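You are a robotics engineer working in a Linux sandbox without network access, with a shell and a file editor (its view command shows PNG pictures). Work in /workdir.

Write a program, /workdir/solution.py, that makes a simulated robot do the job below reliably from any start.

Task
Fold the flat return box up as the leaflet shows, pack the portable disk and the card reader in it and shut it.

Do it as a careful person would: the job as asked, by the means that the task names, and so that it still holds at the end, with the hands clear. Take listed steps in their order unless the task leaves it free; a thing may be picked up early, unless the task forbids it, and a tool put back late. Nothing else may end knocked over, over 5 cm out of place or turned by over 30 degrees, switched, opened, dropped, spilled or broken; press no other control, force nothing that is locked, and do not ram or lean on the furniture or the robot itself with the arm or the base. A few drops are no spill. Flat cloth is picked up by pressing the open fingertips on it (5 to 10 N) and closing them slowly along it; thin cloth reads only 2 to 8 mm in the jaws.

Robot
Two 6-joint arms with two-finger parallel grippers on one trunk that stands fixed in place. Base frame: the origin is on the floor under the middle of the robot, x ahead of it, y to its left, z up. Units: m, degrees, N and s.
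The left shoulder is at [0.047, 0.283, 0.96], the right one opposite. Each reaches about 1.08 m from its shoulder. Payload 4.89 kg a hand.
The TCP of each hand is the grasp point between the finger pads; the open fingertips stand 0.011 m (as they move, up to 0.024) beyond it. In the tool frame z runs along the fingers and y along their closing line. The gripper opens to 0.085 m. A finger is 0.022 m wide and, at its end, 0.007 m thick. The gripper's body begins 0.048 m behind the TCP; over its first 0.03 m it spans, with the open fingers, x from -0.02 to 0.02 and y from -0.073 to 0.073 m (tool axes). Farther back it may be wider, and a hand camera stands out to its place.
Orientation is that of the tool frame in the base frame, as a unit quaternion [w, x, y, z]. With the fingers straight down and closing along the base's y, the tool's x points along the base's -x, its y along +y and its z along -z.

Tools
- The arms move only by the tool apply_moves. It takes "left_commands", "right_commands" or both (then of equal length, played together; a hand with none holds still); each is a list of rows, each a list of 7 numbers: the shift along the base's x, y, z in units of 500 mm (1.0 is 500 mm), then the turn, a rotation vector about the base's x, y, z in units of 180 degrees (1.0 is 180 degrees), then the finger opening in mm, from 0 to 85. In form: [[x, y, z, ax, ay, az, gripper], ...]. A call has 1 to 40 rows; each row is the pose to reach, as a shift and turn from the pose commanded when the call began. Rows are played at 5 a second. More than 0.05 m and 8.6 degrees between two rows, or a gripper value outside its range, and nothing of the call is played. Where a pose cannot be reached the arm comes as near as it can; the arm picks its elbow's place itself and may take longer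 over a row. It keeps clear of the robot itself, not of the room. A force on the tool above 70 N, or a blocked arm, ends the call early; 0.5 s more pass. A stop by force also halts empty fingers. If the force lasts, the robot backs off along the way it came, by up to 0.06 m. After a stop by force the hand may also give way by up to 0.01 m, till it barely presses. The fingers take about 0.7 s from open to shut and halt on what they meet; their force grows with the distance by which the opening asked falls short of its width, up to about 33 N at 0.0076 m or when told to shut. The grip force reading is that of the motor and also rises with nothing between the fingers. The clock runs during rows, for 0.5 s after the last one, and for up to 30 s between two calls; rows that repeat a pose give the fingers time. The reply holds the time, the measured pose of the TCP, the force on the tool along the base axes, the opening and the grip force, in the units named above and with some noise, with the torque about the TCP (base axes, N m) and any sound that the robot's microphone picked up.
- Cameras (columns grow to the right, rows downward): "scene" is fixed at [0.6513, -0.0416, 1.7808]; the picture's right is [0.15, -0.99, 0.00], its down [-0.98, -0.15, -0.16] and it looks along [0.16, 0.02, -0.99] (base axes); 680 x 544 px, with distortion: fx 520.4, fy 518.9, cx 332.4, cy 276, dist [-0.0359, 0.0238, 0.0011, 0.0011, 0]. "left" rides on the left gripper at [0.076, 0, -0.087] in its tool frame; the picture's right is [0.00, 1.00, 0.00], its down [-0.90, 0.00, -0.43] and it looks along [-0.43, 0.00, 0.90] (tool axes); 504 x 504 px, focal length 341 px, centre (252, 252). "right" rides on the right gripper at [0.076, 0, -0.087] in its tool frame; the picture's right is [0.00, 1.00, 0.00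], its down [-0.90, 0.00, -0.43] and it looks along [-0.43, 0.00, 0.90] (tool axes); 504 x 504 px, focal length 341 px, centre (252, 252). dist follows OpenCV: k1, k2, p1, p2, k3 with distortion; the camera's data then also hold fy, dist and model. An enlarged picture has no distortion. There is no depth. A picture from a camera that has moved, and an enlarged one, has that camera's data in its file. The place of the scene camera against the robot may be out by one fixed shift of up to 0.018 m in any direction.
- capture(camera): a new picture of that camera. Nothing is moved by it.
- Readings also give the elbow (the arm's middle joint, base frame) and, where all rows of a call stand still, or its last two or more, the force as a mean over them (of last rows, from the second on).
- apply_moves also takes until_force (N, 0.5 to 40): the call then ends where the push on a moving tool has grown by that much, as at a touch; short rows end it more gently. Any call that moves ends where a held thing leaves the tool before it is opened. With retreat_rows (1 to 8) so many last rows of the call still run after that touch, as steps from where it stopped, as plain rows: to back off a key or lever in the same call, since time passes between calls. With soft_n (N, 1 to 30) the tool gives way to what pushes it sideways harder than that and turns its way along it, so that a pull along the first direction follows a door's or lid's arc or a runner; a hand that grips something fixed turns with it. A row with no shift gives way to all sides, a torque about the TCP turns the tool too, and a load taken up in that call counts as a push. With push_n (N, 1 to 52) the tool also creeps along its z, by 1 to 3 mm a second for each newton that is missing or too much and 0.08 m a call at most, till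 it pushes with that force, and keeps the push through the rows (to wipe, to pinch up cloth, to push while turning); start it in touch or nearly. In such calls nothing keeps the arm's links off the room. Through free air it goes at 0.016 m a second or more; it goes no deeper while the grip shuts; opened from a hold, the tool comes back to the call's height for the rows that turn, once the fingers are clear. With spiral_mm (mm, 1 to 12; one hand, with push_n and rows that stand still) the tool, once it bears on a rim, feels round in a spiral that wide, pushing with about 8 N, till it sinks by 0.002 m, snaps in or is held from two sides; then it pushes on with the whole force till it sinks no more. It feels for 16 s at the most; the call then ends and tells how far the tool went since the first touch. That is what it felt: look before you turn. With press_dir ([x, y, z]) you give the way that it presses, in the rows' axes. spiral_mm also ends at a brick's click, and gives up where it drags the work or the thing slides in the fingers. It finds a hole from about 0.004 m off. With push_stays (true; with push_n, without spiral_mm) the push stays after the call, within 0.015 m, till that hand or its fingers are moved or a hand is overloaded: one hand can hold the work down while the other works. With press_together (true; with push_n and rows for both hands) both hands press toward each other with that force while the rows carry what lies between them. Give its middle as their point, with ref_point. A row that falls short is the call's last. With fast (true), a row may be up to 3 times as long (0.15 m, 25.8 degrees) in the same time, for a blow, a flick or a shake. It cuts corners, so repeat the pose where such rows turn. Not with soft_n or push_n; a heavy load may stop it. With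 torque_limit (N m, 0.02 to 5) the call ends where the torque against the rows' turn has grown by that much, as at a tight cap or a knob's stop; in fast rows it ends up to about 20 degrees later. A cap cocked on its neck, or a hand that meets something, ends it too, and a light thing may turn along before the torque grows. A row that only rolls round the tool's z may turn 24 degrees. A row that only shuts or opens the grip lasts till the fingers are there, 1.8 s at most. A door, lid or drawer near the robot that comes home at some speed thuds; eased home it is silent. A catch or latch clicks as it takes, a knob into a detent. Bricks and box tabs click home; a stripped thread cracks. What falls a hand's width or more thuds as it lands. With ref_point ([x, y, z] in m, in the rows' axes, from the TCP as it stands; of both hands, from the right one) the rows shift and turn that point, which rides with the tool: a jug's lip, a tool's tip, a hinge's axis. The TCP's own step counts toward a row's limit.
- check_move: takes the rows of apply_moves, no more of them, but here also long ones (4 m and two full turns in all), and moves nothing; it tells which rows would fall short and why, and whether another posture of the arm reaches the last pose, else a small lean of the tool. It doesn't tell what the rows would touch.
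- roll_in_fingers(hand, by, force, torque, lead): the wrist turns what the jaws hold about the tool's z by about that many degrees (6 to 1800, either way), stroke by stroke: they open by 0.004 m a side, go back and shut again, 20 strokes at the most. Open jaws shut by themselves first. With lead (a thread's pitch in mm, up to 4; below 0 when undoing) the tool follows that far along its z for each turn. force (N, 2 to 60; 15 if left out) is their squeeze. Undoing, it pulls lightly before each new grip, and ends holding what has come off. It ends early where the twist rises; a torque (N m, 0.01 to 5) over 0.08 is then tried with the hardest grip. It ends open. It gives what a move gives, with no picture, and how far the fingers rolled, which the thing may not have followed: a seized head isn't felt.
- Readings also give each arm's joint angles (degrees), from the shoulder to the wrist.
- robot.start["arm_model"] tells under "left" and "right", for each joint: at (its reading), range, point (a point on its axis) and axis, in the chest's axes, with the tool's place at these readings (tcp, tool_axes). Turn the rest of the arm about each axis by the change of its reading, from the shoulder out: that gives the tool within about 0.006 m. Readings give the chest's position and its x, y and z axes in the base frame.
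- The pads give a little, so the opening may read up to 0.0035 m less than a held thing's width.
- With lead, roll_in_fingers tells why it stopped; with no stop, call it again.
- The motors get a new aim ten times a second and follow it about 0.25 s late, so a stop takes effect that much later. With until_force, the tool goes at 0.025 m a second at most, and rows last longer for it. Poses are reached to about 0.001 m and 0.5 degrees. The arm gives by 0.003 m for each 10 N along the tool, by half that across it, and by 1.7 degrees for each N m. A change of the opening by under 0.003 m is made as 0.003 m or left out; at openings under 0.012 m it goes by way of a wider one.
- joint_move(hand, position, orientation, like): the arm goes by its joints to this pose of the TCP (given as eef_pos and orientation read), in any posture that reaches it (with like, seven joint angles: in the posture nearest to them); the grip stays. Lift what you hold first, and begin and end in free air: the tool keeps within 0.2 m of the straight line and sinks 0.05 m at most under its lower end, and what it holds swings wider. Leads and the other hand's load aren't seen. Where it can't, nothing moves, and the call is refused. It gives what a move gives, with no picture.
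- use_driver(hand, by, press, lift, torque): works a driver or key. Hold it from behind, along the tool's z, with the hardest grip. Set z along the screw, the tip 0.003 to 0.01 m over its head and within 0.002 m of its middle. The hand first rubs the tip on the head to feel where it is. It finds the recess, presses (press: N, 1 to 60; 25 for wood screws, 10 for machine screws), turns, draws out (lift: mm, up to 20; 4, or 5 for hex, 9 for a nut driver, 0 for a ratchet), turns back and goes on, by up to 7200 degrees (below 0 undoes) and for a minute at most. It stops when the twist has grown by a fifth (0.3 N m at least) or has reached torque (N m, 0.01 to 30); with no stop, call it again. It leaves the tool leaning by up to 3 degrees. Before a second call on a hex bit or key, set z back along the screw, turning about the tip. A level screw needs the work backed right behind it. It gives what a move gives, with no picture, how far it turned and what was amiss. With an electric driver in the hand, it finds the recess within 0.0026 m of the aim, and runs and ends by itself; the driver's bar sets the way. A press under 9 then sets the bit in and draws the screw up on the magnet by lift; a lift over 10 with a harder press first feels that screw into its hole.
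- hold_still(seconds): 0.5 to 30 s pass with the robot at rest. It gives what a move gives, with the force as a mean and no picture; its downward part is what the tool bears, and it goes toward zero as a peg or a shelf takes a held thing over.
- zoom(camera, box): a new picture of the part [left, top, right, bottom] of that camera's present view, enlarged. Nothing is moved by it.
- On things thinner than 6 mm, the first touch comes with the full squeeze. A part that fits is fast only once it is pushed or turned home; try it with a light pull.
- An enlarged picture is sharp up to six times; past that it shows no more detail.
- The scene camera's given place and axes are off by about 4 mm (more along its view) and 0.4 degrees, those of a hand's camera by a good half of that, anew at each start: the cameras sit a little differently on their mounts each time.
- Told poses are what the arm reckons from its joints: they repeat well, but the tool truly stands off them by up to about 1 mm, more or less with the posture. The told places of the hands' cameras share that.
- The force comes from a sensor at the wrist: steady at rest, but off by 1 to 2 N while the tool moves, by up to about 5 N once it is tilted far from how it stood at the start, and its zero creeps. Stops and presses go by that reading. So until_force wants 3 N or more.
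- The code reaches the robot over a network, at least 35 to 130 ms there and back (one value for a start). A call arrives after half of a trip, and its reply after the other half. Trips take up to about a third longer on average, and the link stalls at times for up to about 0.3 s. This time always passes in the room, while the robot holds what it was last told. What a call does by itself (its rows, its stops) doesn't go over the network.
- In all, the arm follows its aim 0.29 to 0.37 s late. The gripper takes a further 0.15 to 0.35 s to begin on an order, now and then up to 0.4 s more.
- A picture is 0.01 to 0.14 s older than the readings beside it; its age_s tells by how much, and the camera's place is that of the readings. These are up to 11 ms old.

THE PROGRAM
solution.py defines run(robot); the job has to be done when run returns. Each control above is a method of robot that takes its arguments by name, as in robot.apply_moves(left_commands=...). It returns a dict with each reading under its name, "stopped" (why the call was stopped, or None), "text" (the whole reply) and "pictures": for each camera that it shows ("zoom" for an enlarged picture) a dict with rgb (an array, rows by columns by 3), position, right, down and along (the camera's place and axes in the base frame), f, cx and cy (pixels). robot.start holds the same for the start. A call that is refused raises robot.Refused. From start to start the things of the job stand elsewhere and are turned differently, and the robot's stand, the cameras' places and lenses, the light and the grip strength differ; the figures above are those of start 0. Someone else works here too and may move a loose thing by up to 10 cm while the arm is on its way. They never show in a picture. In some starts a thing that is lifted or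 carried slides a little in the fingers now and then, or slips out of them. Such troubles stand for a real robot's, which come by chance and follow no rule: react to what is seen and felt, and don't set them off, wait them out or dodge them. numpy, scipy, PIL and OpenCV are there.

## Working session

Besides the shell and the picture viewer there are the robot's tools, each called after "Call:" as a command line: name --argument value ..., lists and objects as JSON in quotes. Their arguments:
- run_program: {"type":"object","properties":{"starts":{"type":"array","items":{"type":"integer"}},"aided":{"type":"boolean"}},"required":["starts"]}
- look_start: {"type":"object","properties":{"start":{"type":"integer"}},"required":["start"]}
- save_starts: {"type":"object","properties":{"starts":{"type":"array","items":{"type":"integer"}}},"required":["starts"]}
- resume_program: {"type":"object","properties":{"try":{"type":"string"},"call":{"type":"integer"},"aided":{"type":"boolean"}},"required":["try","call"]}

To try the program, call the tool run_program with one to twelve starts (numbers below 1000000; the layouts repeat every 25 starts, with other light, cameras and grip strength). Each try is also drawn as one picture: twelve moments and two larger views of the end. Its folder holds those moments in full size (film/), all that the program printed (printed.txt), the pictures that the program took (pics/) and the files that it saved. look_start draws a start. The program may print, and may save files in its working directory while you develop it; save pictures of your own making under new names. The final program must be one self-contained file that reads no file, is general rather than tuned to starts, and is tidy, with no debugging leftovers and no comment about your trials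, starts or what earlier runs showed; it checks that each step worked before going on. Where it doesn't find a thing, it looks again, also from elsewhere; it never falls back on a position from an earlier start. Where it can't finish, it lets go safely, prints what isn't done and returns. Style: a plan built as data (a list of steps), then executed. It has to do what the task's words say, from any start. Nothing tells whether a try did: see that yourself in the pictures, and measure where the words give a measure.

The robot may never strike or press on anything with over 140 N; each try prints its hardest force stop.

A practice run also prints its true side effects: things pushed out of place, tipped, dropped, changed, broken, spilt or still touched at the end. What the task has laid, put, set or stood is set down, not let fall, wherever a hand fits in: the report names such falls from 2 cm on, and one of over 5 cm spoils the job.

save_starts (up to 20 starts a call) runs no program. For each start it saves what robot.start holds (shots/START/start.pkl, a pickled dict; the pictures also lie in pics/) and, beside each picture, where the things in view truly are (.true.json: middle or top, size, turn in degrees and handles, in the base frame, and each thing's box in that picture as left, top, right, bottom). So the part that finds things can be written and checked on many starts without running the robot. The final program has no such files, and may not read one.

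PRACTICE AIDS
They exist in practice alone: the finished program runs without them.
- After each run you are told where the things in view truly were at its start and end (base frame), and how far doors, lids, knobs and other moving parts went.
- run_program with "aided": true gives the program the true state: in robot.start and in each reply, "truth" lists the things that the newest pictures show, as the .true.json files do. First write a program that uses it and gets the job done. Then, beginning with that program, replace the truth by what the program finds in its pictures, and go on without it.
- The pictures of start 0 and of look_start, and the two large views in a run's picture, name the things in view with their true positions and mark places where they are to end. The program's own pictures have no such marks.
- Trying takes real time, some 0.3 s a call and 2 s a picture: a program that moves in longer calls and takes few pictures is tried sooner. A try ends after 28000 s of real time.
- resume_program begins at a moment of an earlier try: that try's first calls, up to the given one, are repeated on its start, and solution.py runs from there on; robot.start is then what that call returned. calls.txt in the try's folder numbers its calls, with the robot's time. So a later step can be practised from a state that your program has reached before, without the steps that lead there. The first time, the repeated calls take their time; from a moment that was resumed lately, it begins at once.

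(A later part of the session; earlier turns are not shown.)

```bash
cd /workdir && ls && wc -l src/*.py && cat build.py && cat x1.py
```

```text
build.py
chk.py
col.py
dev.py
dry.py
e1.py
geo0.py
gp.py
lg.py
lib0.py
mc.py
mc2.py
mont.py
ops.py
pics
reach.py
rect.py
rp.py
runs
shots
solution.py
src
src_046
start0
t1.py
t2.py
tab.py
tab2.py
tk.py
top.py
top_.py
tr.py
tv.py
tv2.py
v
x1.py
x2.py
  152 src/a_model.py
  224 src/b_vision.py
  233 src/c_robot.py
  147 src/d_job.py
  376 src/e_fold.py
  276 src/g_pack.py
   46 src/z_plan.py
 1454 total
"""build.py [final] [from=RUN:STEP] [last=N] [loud=0] [stop=0] [extra=file]"""
import sys,glob,pickle,base64
o=dict(a.split('=') if '=' in a else (a,1) for a in sys.argv[1:])
src=''.join(open(f).read() for f in sorted(glob.glob('src/*.py')))
if 'final' not in o:
    STARTS={n:(lambda s:list(map(float,list(s['left_eef_pos'])+list(s['right_eef_pos']))))(pickle.load(open(f'shots/{n}/start.pkl','rb'))) for n in range(25)}
    state=model=''; first=call=0
    if 'from' in o:
        r,first=o['from'].split(':'); first=int(first); d=glob.glob(f'runs/{r}*')[0]
        call,st=pickle.load(open(d+'/states.pkl','rb'))[first]
        state=base64.b64encode(st).decode(); model=base64.b64encode(open(d+'/model.pkl','rb').read()).decode()
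        print('resume',d,'call',call)
    src+=f"\nSTATE={state!r}\nMODEL={model!r}\nCALL0={call}\nFIRST={int(o.get('first',first))}\nLAST={o.get('last')}\nLOUD={o.get('loud',1)}\nSTOP={o.get('stop',1)}\nKEEP={o.get('keep',1)}\nEXTRA=None\nVAR={{}}\nTRACE={{}}\nSPLIT=99\nONLY={eval('['+o.get('only','')+']')}\nSTARTS={STARTS}\n"+open('dev.py').read()
    if 'extra' in o: src+=open(o['extra']).read()
compile(src,'solution.py','exec'); open('solution.py','w').write(src)
TRACE={9:'fw wt iw lfe rfe'.split()}
SPLIT=4
```

```bash
cd /workdir && cat src/a_model.py src/c_robot.py
```

```text
"""Folds the flat return box, packs the portable disk and the card reader in it, and shuts it.

Lengths are in millimetres and angles in degrees.  The box's own frame has its origin under the
middle of the base, y toward the lid and z up.  A hand's place is that of its closed fingertips.
"""
from collections import namedtuple
from itertools import product

import cv2
import numpy as np
from scipy.spatial.transform import Rotation

X, Y, UP = np.eye(3)


class Trouble(Exception):
    """A step did not have the effect that it should have had."""


def require(holds, trouble):
    if not holds:
        raise Trouble(trouble)


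def vec(*parts):
    return np.array(parts, float)


def turn(axis, angle):
    return cv2.Rodrigues(np.radians(angle) * np.asarray(axis, float))[0]


def turn_of(matrix):
    """The rotation vector of a matrix, in degrees."""
    return np.degrees(Rotation.from_matrix(matrix).as_rotvec())


def heading(angle):
    return vec(np.cos(np.radians(angle)), np.sin(np.radians(angle)), 0)


def slope(angle):
    """A direction in the y-z plane, counted from the y axis upward."""
    return np.roll(heading(angle), 1)


def bearing(way):
    return np.degrees(np.arctan2(way[1], way[0]))


def wrap(angle, period=360):
    return (angle + period / 2) % period - period / 2


def between(start, end, count):
    """So many even steps from start to end, the start left out."""
    return np.linspace(start, end, count + 1)[1:]


# ---------------------------------------------------------------------------------- the things

CARD = 3.0
RIM = 56.0
BEVEL = 2.5
Panel = namedtuple('Panel', 'parent hinge out outline')


def band(*rows):
    """The outline that has these half widths at these values of y."""
    return [(x, y) for x, y in rows] + [(-x, y) for x, y in rows[::-1]]


def blank_panels():
    """Each panel as it lies flat: its parent, a point of its crease, the way out, its outline."""
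    panels = {
        'base': Panel(None, None, None, band((91.5, -76.5), (91.5, 76.5))),
        'front wall': Panel('base', (0, -76.5), -Y, band((92.5, -76.5), (92.5, -129.7))),
        'ridge': Panel('front wall', (0, -129.7), -Y, band((91, -129.7), (91, -136.3))),
        'inner wall': Panel('ridge', (0, -136.3), -Y, band((89, -136.3), (86, -188.2))),
        'back wall': Panel('base', (0, 76.5), Y, band((92, 76.5), (92, 129.4))),
        'lid': Panel('back wall', (0, 129.4), Y, band((88, 129.4), (88, 274))),
        'flap': Panel('lid', (0, 272.5), Y, band((82.5, 272.5), (71, 319))),
    }
    side = [(91.5, -74.3), (145, -74.3), (145, 74.3), (91.5, 74.3)]
    ear = [(95, 73.2), (143, 73.2), (143, 114), (133, 133), (95, 133)]
    wing = [(87, 136.5), (97, 139), (106, 144), (115, 154), (124, 168), (132.6, 186),
            (132.6, 250), (87, 266)]
    for sx, name in ((-1, 'left'), (1, 'right')):
        panels[f'{name} side'] = Panel('base', (91.5 * sx, 0), sx * X, np.multiply(side, (sx, 1)))
        panels[f'{name} wing'] = Panel('lid', (87 * sx, 200), sx * X, np.multiply(wing, (sx, 1)))
        for sy, end in ((-1, 'front'), (1, 'back')):
            panels[f'{name} {end} ear'] = Panel(f'{name} side', (120 * sx, 73.2 * sy), sy * Y,
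                                                np.multiply(ear, (sx, sy)))
    return panels


class Thing:
    """Convex plates joined by creases, lying at pose = (x, y, yaw) on a floor of some height."""

    def __init__(self, name, colour, panels, thickness):
        self.name, self.colour, self.panels, self.thickness = name, colour, panels, thickness
        self.pose = None
        self.floor = 0.0
        self.angles = {part: 0.0 for part, panel in panels.items() if panel.parent}
        self.flat = {part: np.array([(x, y, z) for z in (0, thickness) for x, y in panel.outline])
                     for part, panel in panels.items()}

    @property
    def axes(self):
        return turn(UP, self.pose[2])

    def at(self, *point):
        """A point of the thing's own frame in the base frame."""
        return vec(*self.pose[:2], self.floor) + self.axes @ np.ravel(point)

    def local(self, points):
        return (points - self.at(0, 0, 0)) @ self.axes

    def plates(self, pose=None, floor=None, angles=()):
        """The corners of each plate in the base frame, for the present state or a varied one."""
        pose = self.pose if pose is None else pose
        angles = {**self.angles, **dict(angles)}
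        frames = {None: (turn(UP, pose[2]), vec(*pose[:2], self.floor if floor is None else floor))}
        for part, panel in self.panels.items():
            axes, origin = frames[panel.parent]
            if angles.get(part):
                hinge = vec(*panel.hinge, CARD / 2)
                bent = axes @ turn((panel.out[1], -panel.out[0], 0), angles[part])
                axes, origin = bent, origin + (axes - bent) @ hinge
            frames[part] = axes, origin
        return {part: flat @ frames[part][0].T + frames[part][1] for part, flat in self.flat.items()}


class Item(Thing):
    """A block to be packed; its length lies along its own x."""

    def __init__(self, name, colour, length, width, height):
        outline = band((length / 2, -width / 2), (length / 2, width / 2))
        super().__init__(name, colour, {'body': Panel(None, None, None, outline)}, height)
        self.flat['body'][:, 2] = np.clip(self.flat['body'][:, 2], BEVEL, height - BEVEL)
        self.half, self.width = vec(length, width) / 2, width

    def outline(self, shift=0):
        """Points all over the item's foot, in the base frame."""
        points = np.array(list(product(np.linspace(-1, 1, 5), (-1, 0, 1), [0]))) * (*self.half, 0)
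        return points @ self.axes.T + self.at(0, 0, 0) + shift


def keeps_off(thing, half, points):
    """How far these points keep from a rectangle round the middle of a thing."""
    return (np.abs(thing.local(points)[..., :2]) - half).max(-1).min()


# ------------------------------------------------------------------------------------ the hands

TIP = 24.0
DOWN = np.diag([-1.0, 1.0, -1.0])
PAD = np.array([(x, y, 0) for x in (-11, 11) for y in (-6.5, 6.5)], float)
FINGER = np.array([(x, y, 0) for x in (-11, 11) for y in (0, 6.5)] + [(-7, 12, -6), (7, 12, -6)], float)
Pose = namedtuple('Pose', 'tip axes grip')


def posture(toward=0, tilt=0, roll=0):
    """Fingers down, rolled about the upright, with the wrist leaning toward a heading."""
    return turn(heading(toward + 90), tilt) @ turn(UP, roll) @ DOWN


def shortening(grip):
    """How far the fingertips draw back as the jaws open."""
    return 54.6 - 55 * np.sqrt(1 - (grip / 110 - 0.12) ** 2)


def bulge(axes, way):
    """How far the shut fingers stand out from their tip along a direction."""
    return max((FINGER * (1, side, 1) @ axes.T @ way).max() for side in (1, -1))


def touching(point, normal, axes):
    """Where the tip is when the foremost corner of the shut pads lies on this point of a face."""
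    corners = PAD @ axes.T
    depths = corners @ normal
    return point - corners[depths < depths.min() + 0.5].mean(0)


def moved(pose, shift):
    return pose._replace(tip=pose.tip + shift)


def raised(pose, by):
    return moved(pose, by * UP)


class Arm:
    """The chain of an arm's six moving joints, to tell beforehand what it reaches and nears."""

    JOINTS = [0, 1, 3, 4, 5, 6]

    def __init__(self, model, chest):
        self.rest = np.array(model['at'])[self.JOINTS]
        self.limits = np.array(model['range'])[self.JOINTS].T
        self.points = 1000 * (np.array(model['point'])[self.JOINTS] + chest)
        self.spins = np.array(model['axis'])[self.JOINTS]
        self.axes = np.array(model['tool_axes']).T
        self.tip = 1000 * (np.array(model['tcp']) + chest) + TIP * self.axes[:, 2]

    def forward(self, joints):
        axes, shift, points, spins = np.eye(3), np.zeros(3), [], []
        for point, spin, angle in zip(self.points, self.spins, joints - self.rest):
            points.append(axes @ point + shift)
            spins.append(axes @ spin)
            axes = axes @ turn(spin, angle)
            shift = points[-1] - axes @ point
        return axes @ self.tip + shift, axes @ self.axes, np.array(points), np.array(spins)

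    def roll_near(self, pose):
        """The roll of a pose, in the turn of the wrist that the joint's range allows."""
        lean = lean_of(pose.axes)
        roll = bearing((turn(lean, -1) @ pose.axes @ DOWN)[:, 0])
        facing = bearing(pose.tip - 266 * pose.axes[:, 2] - self.points[0])
        return facing + wrap(roll - facing)

    def solve(self, pose, joints=None):
        """The joint angles for a pose, with room to spare at each joint, or None."""
        if np.linalg.norm((pose.tip - 266 * pose.axes[:, 2] - self.points[0])[:2]) > 960:
            return None
        if joints is None:
            joints = self.rest.copy()
            facing = bearing(pose.tip - self.points[0])
            joints[0] += (facing - bearing(self.tip - self.points[0])) * self.spins[0][2]
            joints[5] = (self.roll_near(pose) - facing) * self.spins[5][2]
        for _ in range(30):
            tip, axes, points, spins = self.forward(joints)
            miss = np.r_[pose.tip - tip, 5 * turn_of(pose.axes @ axes.T)]
            if np.linalg.norm(miss) < 0.5:
                return joints
            slopes = np.vstack([np.radians(np.cross(spins, tip - points).T), 5 * spins.T])
            step = slopes.T @ np.linalg.solve(slopes @ slopes.T + 0.01 * np.eye(6), miss)
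            joints = np.clip(joints + step * min(1, 25 / np.abs(step).max()),
                             self.limits[0] + 6, self.limits[1] - 6)
        return None

    def balls(self, joints):
        """Middles and radii of balls that wrap the forearm, the wrist and the hand."""
        tip, axes, points, _ = self.forward(joints)

        def tool(*point):
            return tip + axes @ point

        rods = [(points[2], points[3], 45), (points[3], points[4], 50),
                (points[4], tool(0, 0, -266), 50), (tool(0, 0, -290), tool(0, 0, -130), 44),
                (tool(-45, 0, -120), tool(85, 0, -122), 20), (tool(0, -48, -90), tool(0, 48, -90), 20),
                (tool(0, 0, -12), tool(0, 0, -60), 16)]
        return (np.vstack([np.linspace(a, b, 8) for a, b, _ in rods]),
                np.repeat([radius for _, _, radius in rods], 8))


def lean_of(axes):
    """The turn about a level axis that takes the fingers from straight down to where they point."""
    way = np.cross(-UP, axes[:, 2])
    size = np.linalg.norm(way)
    return way * np.degrees(np.arctan2(size, -axes[2, 2])) / max(size, 1e-9)


def room_between(balls, others):
    (middles, radii), (other_middles, other_radii) = balls, others
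    return (np.linalg.norm(middles[:, None] - other_middles, axis=2) - radii[:, None] - other_radii).min()


class Hand:
    """Moves one hand through poses, and keeps what was last read and last commanded."""

    def __init__(self, job, name):
        self.job, self.name, self.other = job, name, None
        self.arm = Arm(job.reading['arm_model'][name], np.array(job.reading['chest position']))
        self.aim = Pose(self.tip, self.axes, min(self.gap, 85))
        self.pressing = False
        self.headroom = 0

    def read(self, key):
        return np.array(self.job.reading[f'{self.name}_{key}'])

    @property
    def axes(self):
        return Rotation.from_quat(np.roll(self.read('orientation'), -1)).as_matrix()

    @property
    def tip(self):
        return 1000 * self.read('eef_pos') + TIP * self.axes[:, 2]

    @property
    def gap(self):
        return 1000 * float(self.read('finger_gap'))

    @property
    def holds(self):
        return self.gap > self.aim.grip + 1.5

    @property
    def force(self):
        return self.read('mean force' if f'{self.name}_mean force' in self.job.reading else 'contact_force')

    @property
    def joints(self):
        return self.read('joint angles')[Arm.JOINTS]

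    def settle(self):
        """Counts the next move from where the hand really is."""
        self.aim = Pose(self.tip, self.axes, self.aim.grip)

    def rows(self, stops, step):
        """Short steps through the stops; the wrist rolls the way that its range allows."""
        rows, last = [], self.aim
        for stop in stops:
            start, end = (np.r_[pose.tip, lean_of(pose.axes), self.arm.roll_near(pose)] for pose in (last, stop))
            change = end - start
            count = max(np.linalg.norm(change[:3]) / step, np.linalg.norm(change[3:]) / 7.5, 1)
            for part in between(start, end, int(np.ceil(count - 1e-6))):
                rows.append(Pose(part[:3], turn(part[3:6], 1) @ posture(roll=part[6]), stop.grip))
            last = stop
        return rows

    def keep_apart(self, rows):
        others, joints = self.other.arm.balls(self.other.joints), self.joints
        allowed = min(-5, room_between(self.arm.balls(joints), others) - 3)
        for row in rows[::-2][::-1]:
            found = self.arm.solve(row, joints)
            joints = joints if found is None else found
            require(room_between(self.arm.balls(joints), others) > allowed, 'the arms would meet')

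    def go(self, *stops, step=40, rest=0, carrying=False, **options):
        """Moves through the stops and rests there for some rows; tells if a touch ended the move."""
        rows = self.rows(stops, step)
        self.keep_apart(rows)
        rows += rows[-1:] * rest
        self.pressing = 'push_stays' in options
        while rows:
            played, rows = rows[:40], rows[40:]
            tcp = self.aim.tip - TIP * self.aim.axes[:, 2]
            commands = [[*((row.tip - TIP * row.axes[:, 2] - tcp) / 500).tolist(),
                         *(turn_of(row.axes @ self.aim.axes.T) / 180).tolist(), float(row.grip)]
                        for row in played]
            stopped = self.job.call('apply_moves', **{f'{self.name}_commands': commands}, **options)['stopped']
            self.aim = played[-1]
            if stopped or 'push_n' in options:
                self.settle()
            if stopped and 'as much as was asked' in stopped:
                return True
            if stopped:
                require('left the tool' in stopped and not carrying, f'the {self.name} hand was {stopped[:70]}')
                done = np.argmin([np.linalg.norm(row.tip - self.tip) for row in played])
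                rows = (played[done + 1:] or played[-1:]) + rows
        return False

    def set_jaws(self, grip, rest=2):
        self.go(self.aim._replace(grip=grip), rest=rest)

    def ease_off(self, by=45):
        """Ends a press; the hand's aim lies deeper than the hand until it is clear."""
        self.settle()
        if self.pressing:
            self.go(raised(self.aim, by), rest=1)
            self.settle()

    def rise(self, height):
        """The pose straight above, at this height over the table if the hand is lower."""
        self.ease_off()
        return raised(self.aim, max(0, self.job.table + height - self.aim.tip[2]))

    def travel(self, goal, height=110, rest=1):
        """Goes up, across at a height over the table and down to the goal."""
        height = max(height, self.headroom)
        start = self.rise(height)
        self.go(start, raised(goal, max(0, self.job.table + height - goal.tip[2])), goal, rest=rest)
        require(np.linalg.norm(self.tip - goal.tip) < 8, f'the {self.name} hand did not get to its place')

    def touch(self, depth, force=3, **options):
        """Sinks gently until it bears on something; tells whether it did within that depth."""
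        self.settle()
        return self.go(raised(self.aim, -depth), step=1.5 if depth < 12 else 3, until_force=force, **options)

    def press(self, force):
        """Presses down, and keeps pressing while the other hand works."""
        self.go(self.aim, rest=12, push_n=force, push_stays=True, press_dir=[0, 0, -1])
        require(self.force[2] > 0.4 * force, f'the {self.name} hand found nothing to press on')
```

```bash
cd /workdir && cat src/d_job.py src/e_fold.py
```

```text
# -------------------------------------------------------------------------------------- the job

USUAL_TABLE = 740.0
FOLDING_Y, PACKING_Y = 225.0, 122.0
LOOK_HEIGHT = 190.0
RESTS = {'left': (560, 500), 'right': (560, -260)}
ALL_YAWS, HALF_YAWS = range(-180, 180, 6), range(-90, 90, 5)
# Which hand pins the box, where and how; and where the other hand looks from meanwhile.
Hold = namedtuple('Hold', 'hand spot axes eye height', defaults=[CARD])


class Job:
    """What is known of the room and the things, and the ways to learn more."""

    def __init__(self, robot):
        self.robot, self.reading = robot, robot.start
        self.left, self.right = Hand(self, 'left'), Hand(self, 'right')
        self.left.other, self.right.other = self.right, self.left
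        self.mounts = {camera: np.zeros(6) for camera in MOUNT_DOUBT}
        self.box = Thing('box', 'card', blank_panels(), CARD)
        self.box.floor = USUAL_TABLE
        self.items = {item.name: item for item in (Item('portable disk', 'navy', 96, 52, 16),
                                                   Item('card reader', 'white', 80, 44, 17))}
        self.loose = set()
        self.corner = None
        self.work_pose = None
        self.clicks = 0

    @property
    def table(self):
        return self.box.floor

    def call(self, control, **arguments):
        self.reading = getattr(self.robot, control)(**arguments)
        self.clicks += str(self.reading.get('heard', '')).count('click')
        return self.reading

    def view(self, camera):
        return View(camera, self.robot.capture(camera=camera)['pictures'][camera], self.mounts)

    def pose(self, point, axes, grip=0):
        """A hand's pose, given in the box's frame."""
        return Pose(self.box.at(point), self.box.axes @ axes, grip)

    def park(self, hand):
        place = vec(*RESTS[hand.name], self.table + 230)
        if np.linalg.norm(hand.tip - place) > 20:
            hand.travel(Pose(place, posture(), 0), 230, rest=0)

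    def make_way(self, hand):
        """Takes a hand out to its own side of the box."""
        side = 1 if hand is self.left else -1
        place = vec(min(hand.tip[0], 680), np.clip(self.box.pose[1] + 300 * side, -260, 540),
                    self.table + max(LOOK_HEIGHT, hand.headroom))
        if hand.pressing or side * (hand.tip[1] - place[1]) < -10:
            hand.travel(Pose(place, posture(), 0), 150, rest=0)

    def view_from(self, hand, spot, height=LOOK_HEIGHT, roll=0):
        """A picture with the fingers above a spot, or as near to that as the arm gets."""
        shoulder = hand.arm.points[0][:2]
        way = spot[:2] - shoulder
        spot = shoulder + way * min(1, 850 / np.linalg.norm(way))
        hand.travel(Pose(vec(*spot, self.table + max(height, hand.headroom)), posture(roll=roll), 0), min(height, 170))
        return self.view(hand.name)

    def view_down(self, spot):
        """A picture by the right hand, which leans so that its camera looks straight down."""
        hand, axes = self.right, posture(-125, 25, -125)
        shoulder = hand.arm.points[0][:2]
        way = spot[:2] + 60 * heading(-125)[:2] - shoulder
        spot = shoulder + way * min(1, 950 / np.linalg.norm(way))
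        hand.travel(Pose(vec(spot[0], max(spot[1], self.corner[1]), self.table + 150), axes, 0), 130)
        return self.view(hand.name)

    def match_box(self, views, reach=10):
        """Fits the box's pose and loose creases to these views; a poor match changes nothing."""
        box = self.box
        before = box.pose, dict(box.angles)
        result = fit(views, box, [part for part in box.panels if not part.endswith('ear')], reach,
                     doubt=(reach, reach, reach / 3), hinges=sorted(self.loose))
        if result.share > 0.65 and (result.doubt < (2, 2, 0.7)).all():
            return True
        box.pose, box.angles = before
        return False

    def view_box(self, hand, eye):
        return [self.view_from(hand, self.box.at(*eye, 0))]

    def look(self, hand, eye):
        """Measures the box from above a point of it; searches for it if it is not there."""
        box = self.box
        for nearer in (1, 0.7, 0.4, 0):
            views = self.view_box(hand, np.multiply(eye, nearer))
            if self.match_box(views):
                return views
            views.append(self.view('scene'))
            if not self.match_box(views, 20):
                score, pose = max((search(view, box, box.pose[2] + np.arange(-48, 49, 4)) for view in views),
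                                  key=lambda found: found[0])
                if score > 0.45:
                    box.pose = pose
                for hinge in [part for part in box.panels if part in self.loose]:
                    self.measure(views, hinge)
                self.match_box(views, 20)
        raise Trouble('the box is not to be seen')

    def measure(self, views, hinge, low=0, high=130):
        """The range of angles that a crease may have, going by the outline."""
        least, most = fitting_angles(views, self.box, hinge, np.arange(low, high, 2.0))
        self.box.angles[hinge] = np.clip(self.box.angles[hinge], least, most)
        return least, most

    def in_place(self, slack):
        return self.work_pose is None or (np.abs(wrap(self.box.pose - self.work_pose)) < (slack, slack, slack / 4)).all()

    def pin(self, hold):
        """One hand pins the box and the other measures it, for it may have been moved until then."""
        hand = getattr(self, hold.hand)
        corner = -(PAD @ hold.axes.T)[:, 2].min()
        place = vec(*hold.spot, hold.height + corner)

        def pinned():
            return hand.pressing and np.linalg.norm(self.box.local(hand.tip) - place) < 9

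        for _ in range(2):
            if not pinned():
                self.make_way(hand.other)
                hand.travel(self.pose(place + 3 * UP, hold.axes), 130, rest=0)
                hand.press(32)
            views = self.look(hand.other, hold.eye)
            require(self.in_place(24), 'the box has been moved')
            if pinned():
                return hand.other, views
        raise Trouble('the box is not where it was seen')

    def back_off(self):
        """Lets go of everything and takes both hands clear."""
        for hand in sorted((self.left, self.right), key=lambda hand: hand.pressing):
            try:
                hand.settle()
                if hand.holds:
                    hand.set_jaws(min(85, hand.gap + 16), rest=4)
                self.park(hand)
            except (Trouble, self.robot.Refused) as trouble:
                print(f'While backing off: {trouble}.')

# ------------------------------------------------------------------------- finding and placing

def survey(job):
    """Finds the blank and the table's height and edge, and calibrates the cameras on the blank."""
    box = job.box
    for hand in (job.left, job.right):
        job.park(hand)
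    score, box.pose = search(job.view('scene'), box, ALL_YAWS)
    for hand, spot in ((job.left, (720, 300)), (job.left, (720, 80)), (job.right, (720, -100))):
        if score < 0.6:
            job.park(hand.other)
            found = search(job.view_from(hand, vec(*spot), 330), box, ALL_YAWS)
            score, box.pose = max((score, box.pose), found, key=lambda found: found[0])
    require(score > 0.45, 'the flat box is not to be seen')

    job.park(job.right)
    views = [job.view_from(job.left, box.at(0, 60, 0))]
    require(fit(views, box, reach=25, floor=20).share > 0.6, 'the flat box is not where it was seen')
    near = box.at(0, 40, 0) - 50 * X
    job.left.travel(Pose(near + 14 * UP, posture(), 0))
    require(job.left.touch(24), 'the table is not where it was seen')
    touched = job.left.tip

    views = []
    for hand, y, height, roll in ((job.left, 60, 190, 0), (job.left, 130, 130, -90), (job.left, 20, 190, 90),
                                  (job.right, -60, 190, 0), (job.right, -90, 130, 90)):
        if hand is job.right:
            job.make_way(job.left)
        views.append(job.view_from(hand, box.at(0, 60, 0) + (y - 60) * Y, height, roll))
    job.park(job.right)
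    views.append(job.view('scene'))
    box.floor = touched[2] - CARD + 0.3
    fit(views[:1], box, reach=12)
    require((np.abs(box.local(touched)[:2]) < (85, 150)).all(), 'the flat box has been moved')
    fit(views, box, reach=25, calibrate=True)
    require(fit(views, box, reach=6, calibrate=True).share > 0.8, 'the views of the flat box disagree')
    job.corner = table_corner(views, job.table)
    for item in job.items.values():
        item.floor = job.table
        score, pose = search(views[-1], item, HALF_YAWS)
        item.pose = pose if score > 0.7 else None


def bring(job, y):
    """Slides the box, by a side that stands, to a place where both arms reach all they need to."""
    box = job.box
    goal = job.work_pose = vec(np.clip(765, job.corner[0] + 100, job.corner[0] + 140), y, 0)
    for _ in range(4):
        job.make_way(job.right)
        job.look(job.left, (0, 60))
        if job.in_place(12):
            return
        # The long end swings past the robot, where nothing stands, and keeps off the items.
        yaw = wrap(box.pose[2])
        yaw += 360 * (yaw < -90)
        x = job.corner[0] + 90 if abs(yaw) > 20 else goal[0]
        via = vec(x, y + 45 * (1 - np.cos(np.radians(yaw))), yaw)
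        way = [vec(*box.pose[:2], yaw)]
        for stop in (via, vec(x, y, 0), goal):
            change = np.abs(stop - way[-1])
            way += list(between(way[-1], stop, int(max(*change[:2] / 15, change[2] / 4)) + 1))

        def grips(sx, roll):
            return [Pose(vec(*pose[:2], job.table) + turn(UP, pose[2]) @ (91.5 * sx, 0, 22.5),
                         posture(roll=pose[2] + roll), 0) for pose in way]

        def reached(hand, poses):
            joints, count = hand.arm.solve(poses[0]), 0
            while joints is not None and count < len(poses):
                joints = hand.arm.solve(poses[count], joints)
                count += joints is not None
            return count

        standing = [sx for sx, side in SIDES.items() if box.angles[side] > 45 and box.angles['lid'] < 70]
        require(standing, 'no side stands to move the box by')
        count, hand, poses = max(((reached(hand, grips(sx, roll)), hand, grips(sx, roll))
                                  for hand in (job.left, job.right) for sx in standing for roll in (90, -90)),
                                 key=lambda option: option[0])
        require(count > 1, 'the box is out of reach')
        job.make_way(hand.other)
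        hand.travel(poses[0]._replace(grip=44))
        hand.set_jaws(0, rest=3)
        if 1 < hand.gap < 6:
            hand.go(*poses[1:count], rest=1, carrying=True)
            box.pose = way[count - 1]
        hand.set_jaws(36)
    raise Trouble('the box did not come to the work place')


# ------------------------------------------------------------------------------------- folding

SIDES = {-1: 'left side', 1: 'right side'}
SIDE_TOP, EAR_TOP = 180, 188
# A point of a crease, the way out along the flat panel and the panel's width there.
Crease = namedtuple('Crease', 'hinge out width')
# How a flat panel is creased: the finger's roll and load, how far it is bent, where it must stay.
Fold = namedtuple('Fold', 'part crease hold roll load top least')

ON_FRONT = Hold('left', (0, -100), posture(90, 45, 0), (0, -150))
FROM_BACK = Hold('left', (0, 45), posture(90, 35, 0), (0, -110))
FROM_FRONT = Hold('right', (-15, -35), posture(-100, 40, -100), (0, 110))
BETWEEN_EARS = Hold('right', (0, -40), posture(-90, 35, 0), (0, 110))
ON_LID = Hold('right', (0, 160), posture(-100, 40, -100), (0, 260))
IN_TRAY = Hold('right', (0, 15), posture(-100, 30, -100), (0, 150))
ON_RIDGE = Hold('right', (0, -65.3), posture(-90, 45, -90), (0, 90), RIM)

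INNER_WALL = Fold('inner wall', Crease(vec(0, -133, CARD / 2), -Y, 55.2), ON_FRONT, 90, 15, 100, 28)
FLAP = Fold('flap', Crease(vec(0, 272.5, CARD / 2), Y, 46.5), ON_LID, -90, 16, 130, 50)
NEAR_WING = Fold('left wing', Crease(vec(-87, 222, CARD / 2), -X, 45.6), ON_LID, 0, 16, 170, 80)
FAR_WING = Fold('right wing', Crease(vec(87, 222, CARD / 2), X, 45.6), ON_LID._replace(eye=(110, 260)), 0, 16, 170, 80)


def pry(job, hand, crease, axes, load):
    """Raises a flat panel a little: the fingertip presses on its cut edge and lifts it by friction."""
    hinge, out, width = crease
    outward = job.box.axes @ out
    place = (hinge + out * (width + 15)) * (1, 1, 0)
    hand.travel(job.pose(place + 4 * UP, axes))
    place[2] = 0.4 + (job.box.local(hand.tip)[2] if hand.touch(7) else 0)
    hand.go(job.pose(place, axes), rest=2)
    unloaded, advance, push = hand.force, 5.5, 0
    while push < load - 1.2 and (place - hinge) @ out - advance > width - 2:
        place = place - out * advance
        hand.go(job.pose(place, axes), step=2, rest=2)
        push = (hand.force - unloaded) @ outward
        advance = 2.5 if push < 1.5 else (load - push) / 2.6
    give = max(push, 0) / 2.8

    def arc(angle):
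        cos, sin, _ = heading(angle)
        return place + (width - give) * (sin * UP - (1 - cos) * out)

    hand.go(*(job.pose(arc(angle), axes) for angle in between(0, 38, 12)), rest=1)
    clear = (hinge + out * (width + 15)) * (1, 1, 0)
    hand.go(*(job.pose(point, axes) for point in (arc(38) + out * (give + 2) - 3 * UP, clear + 10 * UP,
                                                  clear + 2 * UP)), step=10)


def sweep(job, hand, crease, axes, top):
    """Pushes a panel that has been pried up over to the angle `top`, and lets it spring back."""
    hinge, out, width = crease

    def on_face(radius, angle):
        cos, sin, _ = heading(angle)
        return hinge + out * (radius * cos + 1.5 * sin + 11) + UP * (radius * sin - 1.5 * cos)

    def at_edge(angle):
        point = on_face(width, angle) - 11 * UP - out * np.interp(angle, (30, 60), (2.5, 0))
        return vec(*point[:2], max(point[2], 1.5))

    way = [at_edge(angle) for angle in np.linspace(14, 90, 16)]
    way += [on_face(width - 11, angle) for angle in between(90, top, int((top - 90) / 7) + 1)]
    hand.go(*(job.pose(point, axes) for point in way), step=10, rest=2)
    way = [on_face(width - 11, angle) for angle in np.arange(top - 12, 75, -12)]
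    hand.go(*(job.pose(point, axes) for point in way + [way[-1] + 8 * out + 30 * UP]), step=20)


def fold_up(job, fold):
    """Creases a panel that lies on the table, so that it stays up."""
    axes = posture(roll=fold.roll)
    hand, _ = job.pin(fold.hold)
    job.loose.add(fold.part)
    pry(job, hand, fold.crease, axes, fold.load)
    sweep(job, hand, fold.crease, axes, fold.top)
    job.box.angles[fold.part] = fold.top / 2 + 2
    views = job.view_box(hand, fold.hold.eye)
    least, _ = job.measure(views, fold.part)
    job.match_box(views)
    require(least > 15 and job.box.angles[fold.part] > fold.least, f'the {fold.part} did not stay up')


def side_options(job, sx):
    """Ways to share the raising of a side between the hands, each with its merit."""
    for holder, sy, roll in product((job.right, job.left), (-1, 1), (0, 180)):
        worker, crease = holder.other.arm, Crease(vec(91.5 * sx, -25 * sy, CARD / 2), sx * X, 53.5)
        working = [worker.solve(job.pose(crease.hinge + crease.out * out + up * UP, posture(roll=roll)))
                   for out, up in ((72, 0), (-35, 15), (72, 110))]
        if any(joints is None for joints in working):
            continue
        eye = vec(55 * sx, -110 * sy) + 55 * job.box.axes[0, :2]
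        for y, spin in product((35, 62), (-50, -35, -22, -10, 10, 22, 35, 50)):
            hold = Hold(holder.name, (-15 * sx, y * sy), posture(90 * sy + spin, 40, 90 * sy + spin), eye)
            held = holder.arm.solve(job.pose((*hold.spot, 10), hold.axes))
            if held is not None:
                room = min(room_between(holder.arm.balls(held), worker.balls(joints)) for joints in working)
                merit = min(room, 25) + min(held[2], working[0][2], 40) / 4 - abs(spin) / 5 - y / 10
                yield merit, Fold(SIDES[sx], crease, hold, roll, 13, SIDE_TOP, 62)


def raise_side(job, which):
    """Folds up the side that is nearest the robot, or the one that still lies flat."""
    if which == 'near':
        sx = min(SIDES, key=lambda sx: job.box.at(100 * sx, 0, 0)[0])
    else:
        sx = min(SIDES, key=lambda sx: job.box.angles[SIDES[sx]])
    options = list(side_options(job, sx))
    require(options, 'the side is out of reach')
    fold_up(job, max(options, key=lambda option: option[0])[1])


def fold_ears(job, end):
    """Turns the two ears at one end of the sides inward."""
    box = job.box
    hold, sy = (FROM_BACK, -1) if end == 'front' else (FROM_FRONT, 1)
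    hand, _ = job.pin(hold)
    ears = {sx: side.replace('side', f'{end} ear') for sx, side in SIDES.items()}
    for sx, ear in ears.items():
        tilt = 0 if hand is job.left else 25 if sx > 0 else 8
        axes, height = posture(-135, tilt), 22 + 0.3 * tilt
        hinge = vec(sx * (91.5 + (height + 12) * heading(min(box.angles[SIDES[sx]], 86))[0]), 73.2 * sy, height)

        def at(angle):
            cos, sin, _ = heading(angle)
            along, across = vec(-sx * sin, sy * cos, 0), vec(sx * cos, sy * sin, 0)
            return job.pose(hinge + 44 * along + across * (1.5 + bulge(axes, -across)), axes)

        hand.travel(at(-55), 100, rest=0)
        hand.go(*map(at, between(-55, EAR_TOP, 20)), *[at(EAR_TOP)] * 2, *map(at, np.arange(140, 65, -15)))
        box.angles[ear] = 81
    views = job.look(hand, hold.eye)
    for ear in ears.values():
        require(job.measure(views, ear, -40, 100)[1] > 60, f'the {ear} did not stay in')


def set_sides_upright(job):
    """Turning the ears leaves the sides leaning out; a push brings them back."""
    hand, _ = job.pin(BETWEEN_EARS)
    for sx, side in SIDES.items():
        hand.travel(job.pose((135 * sx, 45, 38), posture()), 100, rest=0)
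        hand.go(*(job.pose((x * sx, 45, 38), posture()) for x in (103, 103, 103, 125)), step=8)
        job.box.angles[side] += 7
    job.look(hand, BETWEEN_EARS.eye)
    require(all(job.box.angles[side] > 70 for side in SIDES.values()), 'the sides lean out')


# ------------------------------------------------------------------------------- the front wall

# The angles of the front wall, of the ridge and of the inner wall to the front wall; how far along
# the inner wall the leading finger bears; the opening; the hand's tilt.  Opening and tilt are such
# that the trailing finger backs the front wall from half way up.
ROLLING = np.array([(0, 9, 102, 20, 0, 25), (25, 9, 100, 18, 0, 25), (50, 9, 97, 18, 0, 32),
                    (56, 9, 97, 18, 42, 50), (72, 9, 97, 20, 42, 55), (88, 9, 97, 24, 42, 49),
                    (88, 12, 120, 34, 38, 27), (88, 20, 140, 38, 32, 18), (90, 40, 160, 40, 22, 6),
                    (90, 80, 180, 42, 12, 0)], float)


def rolling_pose(job, wall, ridge, inner, radius, grip, tilt):
    angle = wall + inner
    axes = turn(X, tilt) @ posture(180, np.interp(angle, (130, 170), (0, 15)))
    face = slope(270 - angle)
    point = (vec(0, -76.5, CARD / 2) + 53.2 * slope(180 - wall) + 6.6 * slope(180 - wall - ridge)
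             + radius * slope(180 - angle) + face * (CARD / 2 - (FINGER @ axes.T @ face).min()))
    return job.pose(point + axes @ (0, -grip / 2, shortening(grip)), axes, grip)


def lock_front(job):
    """Raises the front wall, rolls the inner wall over the ears and presses its tabs home."""
    box, left = job.box, job.left
    right, _ = job.pin(FROM_BACK)
    job.loose.add('front wall')
    right.travel(job.pose((0, -200, 15), turn(X, 25) @ posture()), rest=0)
    right.go(rolling_pose(job, *ROLLING[0]), step=8, rest=1)
    for start, end in zip(ROLLING, ROLLING[1:]):
        count = int(np.abs(end - start)[[0, 2, 4, 5]].sum() / 6) + 1
        right.go(*(rolling_pose(job, *state) for state in between(start, end, count)), step=10, rest=1)
    pinch = job.pose((0, -73.2, box.local(right.aim.tip)[2]), posture(180, 15))
    right.go(pinch, rest=4)
    require(7.5 < right.gap < 11.5, 'the double wall is not between the fingers')
    box.angles.update({'front wall': 90, 'ridge': 88, 'inner wall': 92})

    right.set_jaws(12, rest=3)
    axes = posture(45, 25, -45)
    left.go(left.rise(90), job.pose((45, -20, 90), axes), job.pose((45, -74, 66), axes), rest=1)
    left.press(35)
    for _ in range(3):
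        if job.clicks < 2:
            right.set_jaws(0, rest=4)
            right.set_jaws(12, rest=4)
    require(job.clicks >= 2, 'the tabs did not click home')
    right.set_jaws(30)
    left.go(left.rise(100), job.pose((45, 60, 150), axes))
    for side in SIDES.values():
        box.angles.update({side: 89, side.replace('side', 'front ear'): 90})
    job.loose.clear()


# -------------------------------------------------------------------------------------- the lid

# The lid's angle, how far along it the upper finger bears, and the hand's tilt.
TUCKING = [(57, 127, 10), (61, 124, 14), (63, 118, 17), (66, 108, 17), (71, 105, 19), (75, 107, 20),
           (78, 107, 20), (84, 107, 5), (90.3, 107, -6)]
SPRUNG_BACK = {'back wall': 47, 'lid': 36, 'flap': 60}


def on_lid(wall, lid, along, off=0):
    """A point so far along the lid and so far outside it, for these angles of the two creases."""
    return vec(0, 76.5, CARD / 2) + 52.9 * slope(wall) + along * slope(wall + lid) + off * slope(wall + lid - 90)


def on_flap(wall, lid, flap, along, off=0):
    return on_lid(wall, lid, 143.1) + along * slope(wall + lid + flap) + off * slope(wall + lid + flap - 90)


def lift_lid(job):
    """Creases the back wall by lifting the lid at its flap; a slight pull keeps the lid straight."""
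    box = job.box
    hand, _ = job.pin(IN_TRAY)
    flap = np.clip(box.angles['flap'], 55, 75)

    def pinch(wall, bend, pull, grip=0, along=20):
        return job.pose(on_flap(wall, 0, bend, along) + pull * slope(wall), posture(90, 90 - wall - bend), grip)

    start = box.angles['back wall']
    hand.travel(pinch(start, flap, 0, 40, 90), rest=0)
    hand.go(pinch(start, flap, 0, 40), step=20, rest=1)
    hand.set_jaws(0, rest=4)
    require(1.5 < hand.gap < 5, 'the flap is not between the fingers')
    job.loose |= {'back wall', 'lid'}
    states = [(start, flap, 0), (start + 5, flap, 3), (55, 60, 3), (82, 48, 3), (55, 60, 2), (36, flap, 0)]
    hand.go(*(pinch(*state) for before, after in zip(states, states[1:]) for state in between(before, after, 8)),
            rest=1, carrying=True)
    hand.set_jaws(50, rest=3)
    hand.go(pinch(36, flap, 0, 50, 90))
    hand.headroom = 230
    box.angles.update({'back wall': 32, 'lid': 3})
    views = job.view_box(hand, IN_TRAY.eye)
    job.measure(views, 'back wall', 0, 90)
    job.match_box(views)
    require(box.angles['back wall'] > 18, 'the lid did not stay raised')


def shut(job):
    """Pushes the lid over from behind, tucks its flap in behind the front wall and presses it down."""
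    box, right, grip = job.box, job.right, 40
    left, _ = job.pin(ON_RIDGE)

    def by_its_end(wall):
        return job.pose(on_lid(wall, 0, 143.1, 1.5) - 25 * slope(70) - 11 * slope(160), posture(90, 20, -90))

    def on_its_face(wall, lid, along, tilt):
        axes = posture(90, tilt, -90)
        return job.pose(touching(on_lid(wall, lid, along, 1.5), slope(wall + lid - 90), axes), axes)

    def astride(lid, along, tilt):
        """One finger bears on the lid, so far along it, and the other on the flap."""
        axes = turn(X, tilt) @ posture()
        return job.pose(on_lid(90, lid, along, 1.5) + axes @ (0, -grip / 2, shortening(grip)), axes, grip)

    def via(axes, *points):
        return [job.pose((0, *point), axes) for point in points]

    left.travel(*via(posture(90, 20, -90), (335, 45)), rest=0)
    left.go(*map(by_its_end, np.linspace(15, 70, 14)), step=15)
    left.go(*(on_its_face(*state) for state in between((72, 0, 118, 20), (90, 0, 70, 35), 8)),
            *(on_its_face(*state) for state in between((90, 0, 70, 35), (90, 58, 55, 40), 14)), step=15, rest=2)
    box.angles.update(SPRUNG_BACK)

    right.ease_off(22)
    right.go(*via(ON_RIDGE.axes, (-115, 75), (-115, 135)), raised(astride(*TUCKING[0]), 25), step=20)
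    right.go(astride(*TUCKING[0]), astride(*TUCKING[1]), step=8, rest=1)
    behind = posture(90, 40, -90)
    left.go(*via(behind, (36, 106), (110, 100), (110, 50)),
            job.pose(touching(vec(0, 78.5, 48), Y, behind), behind), step=20, rest=1)
    states = [state for start, end in zip(TUCKING[1:], TUCKING[2:]) for state in between(start, end, 3)]
    require(not right.go(*(astride(*state) for state in states[:-3]), step=3, until_force=16), 'the flap did not go in')
    right.go(*(astride(*state) for state in states[-3:]), step=2, rest=3, until_force=25)
    right.go(raised(right.aim, 30), step=6)
    left.go(*via(behind, (110, 55), (120, 110)), step=20)
    job.make_way(left)

    box.angles.update({'back wall': 89, 'lid': 91, 'flap': 89})
    views = job.view_box(right, (0, -110))
    if not (job.match_box(views) and job.measure(views, 'lid', 0, 96)[0] > 82 and box.angles['back wall'] > 80):
        box.angles.update(SPRUNG_BACK)
        raise Trouble('the lid did not stay down')
```

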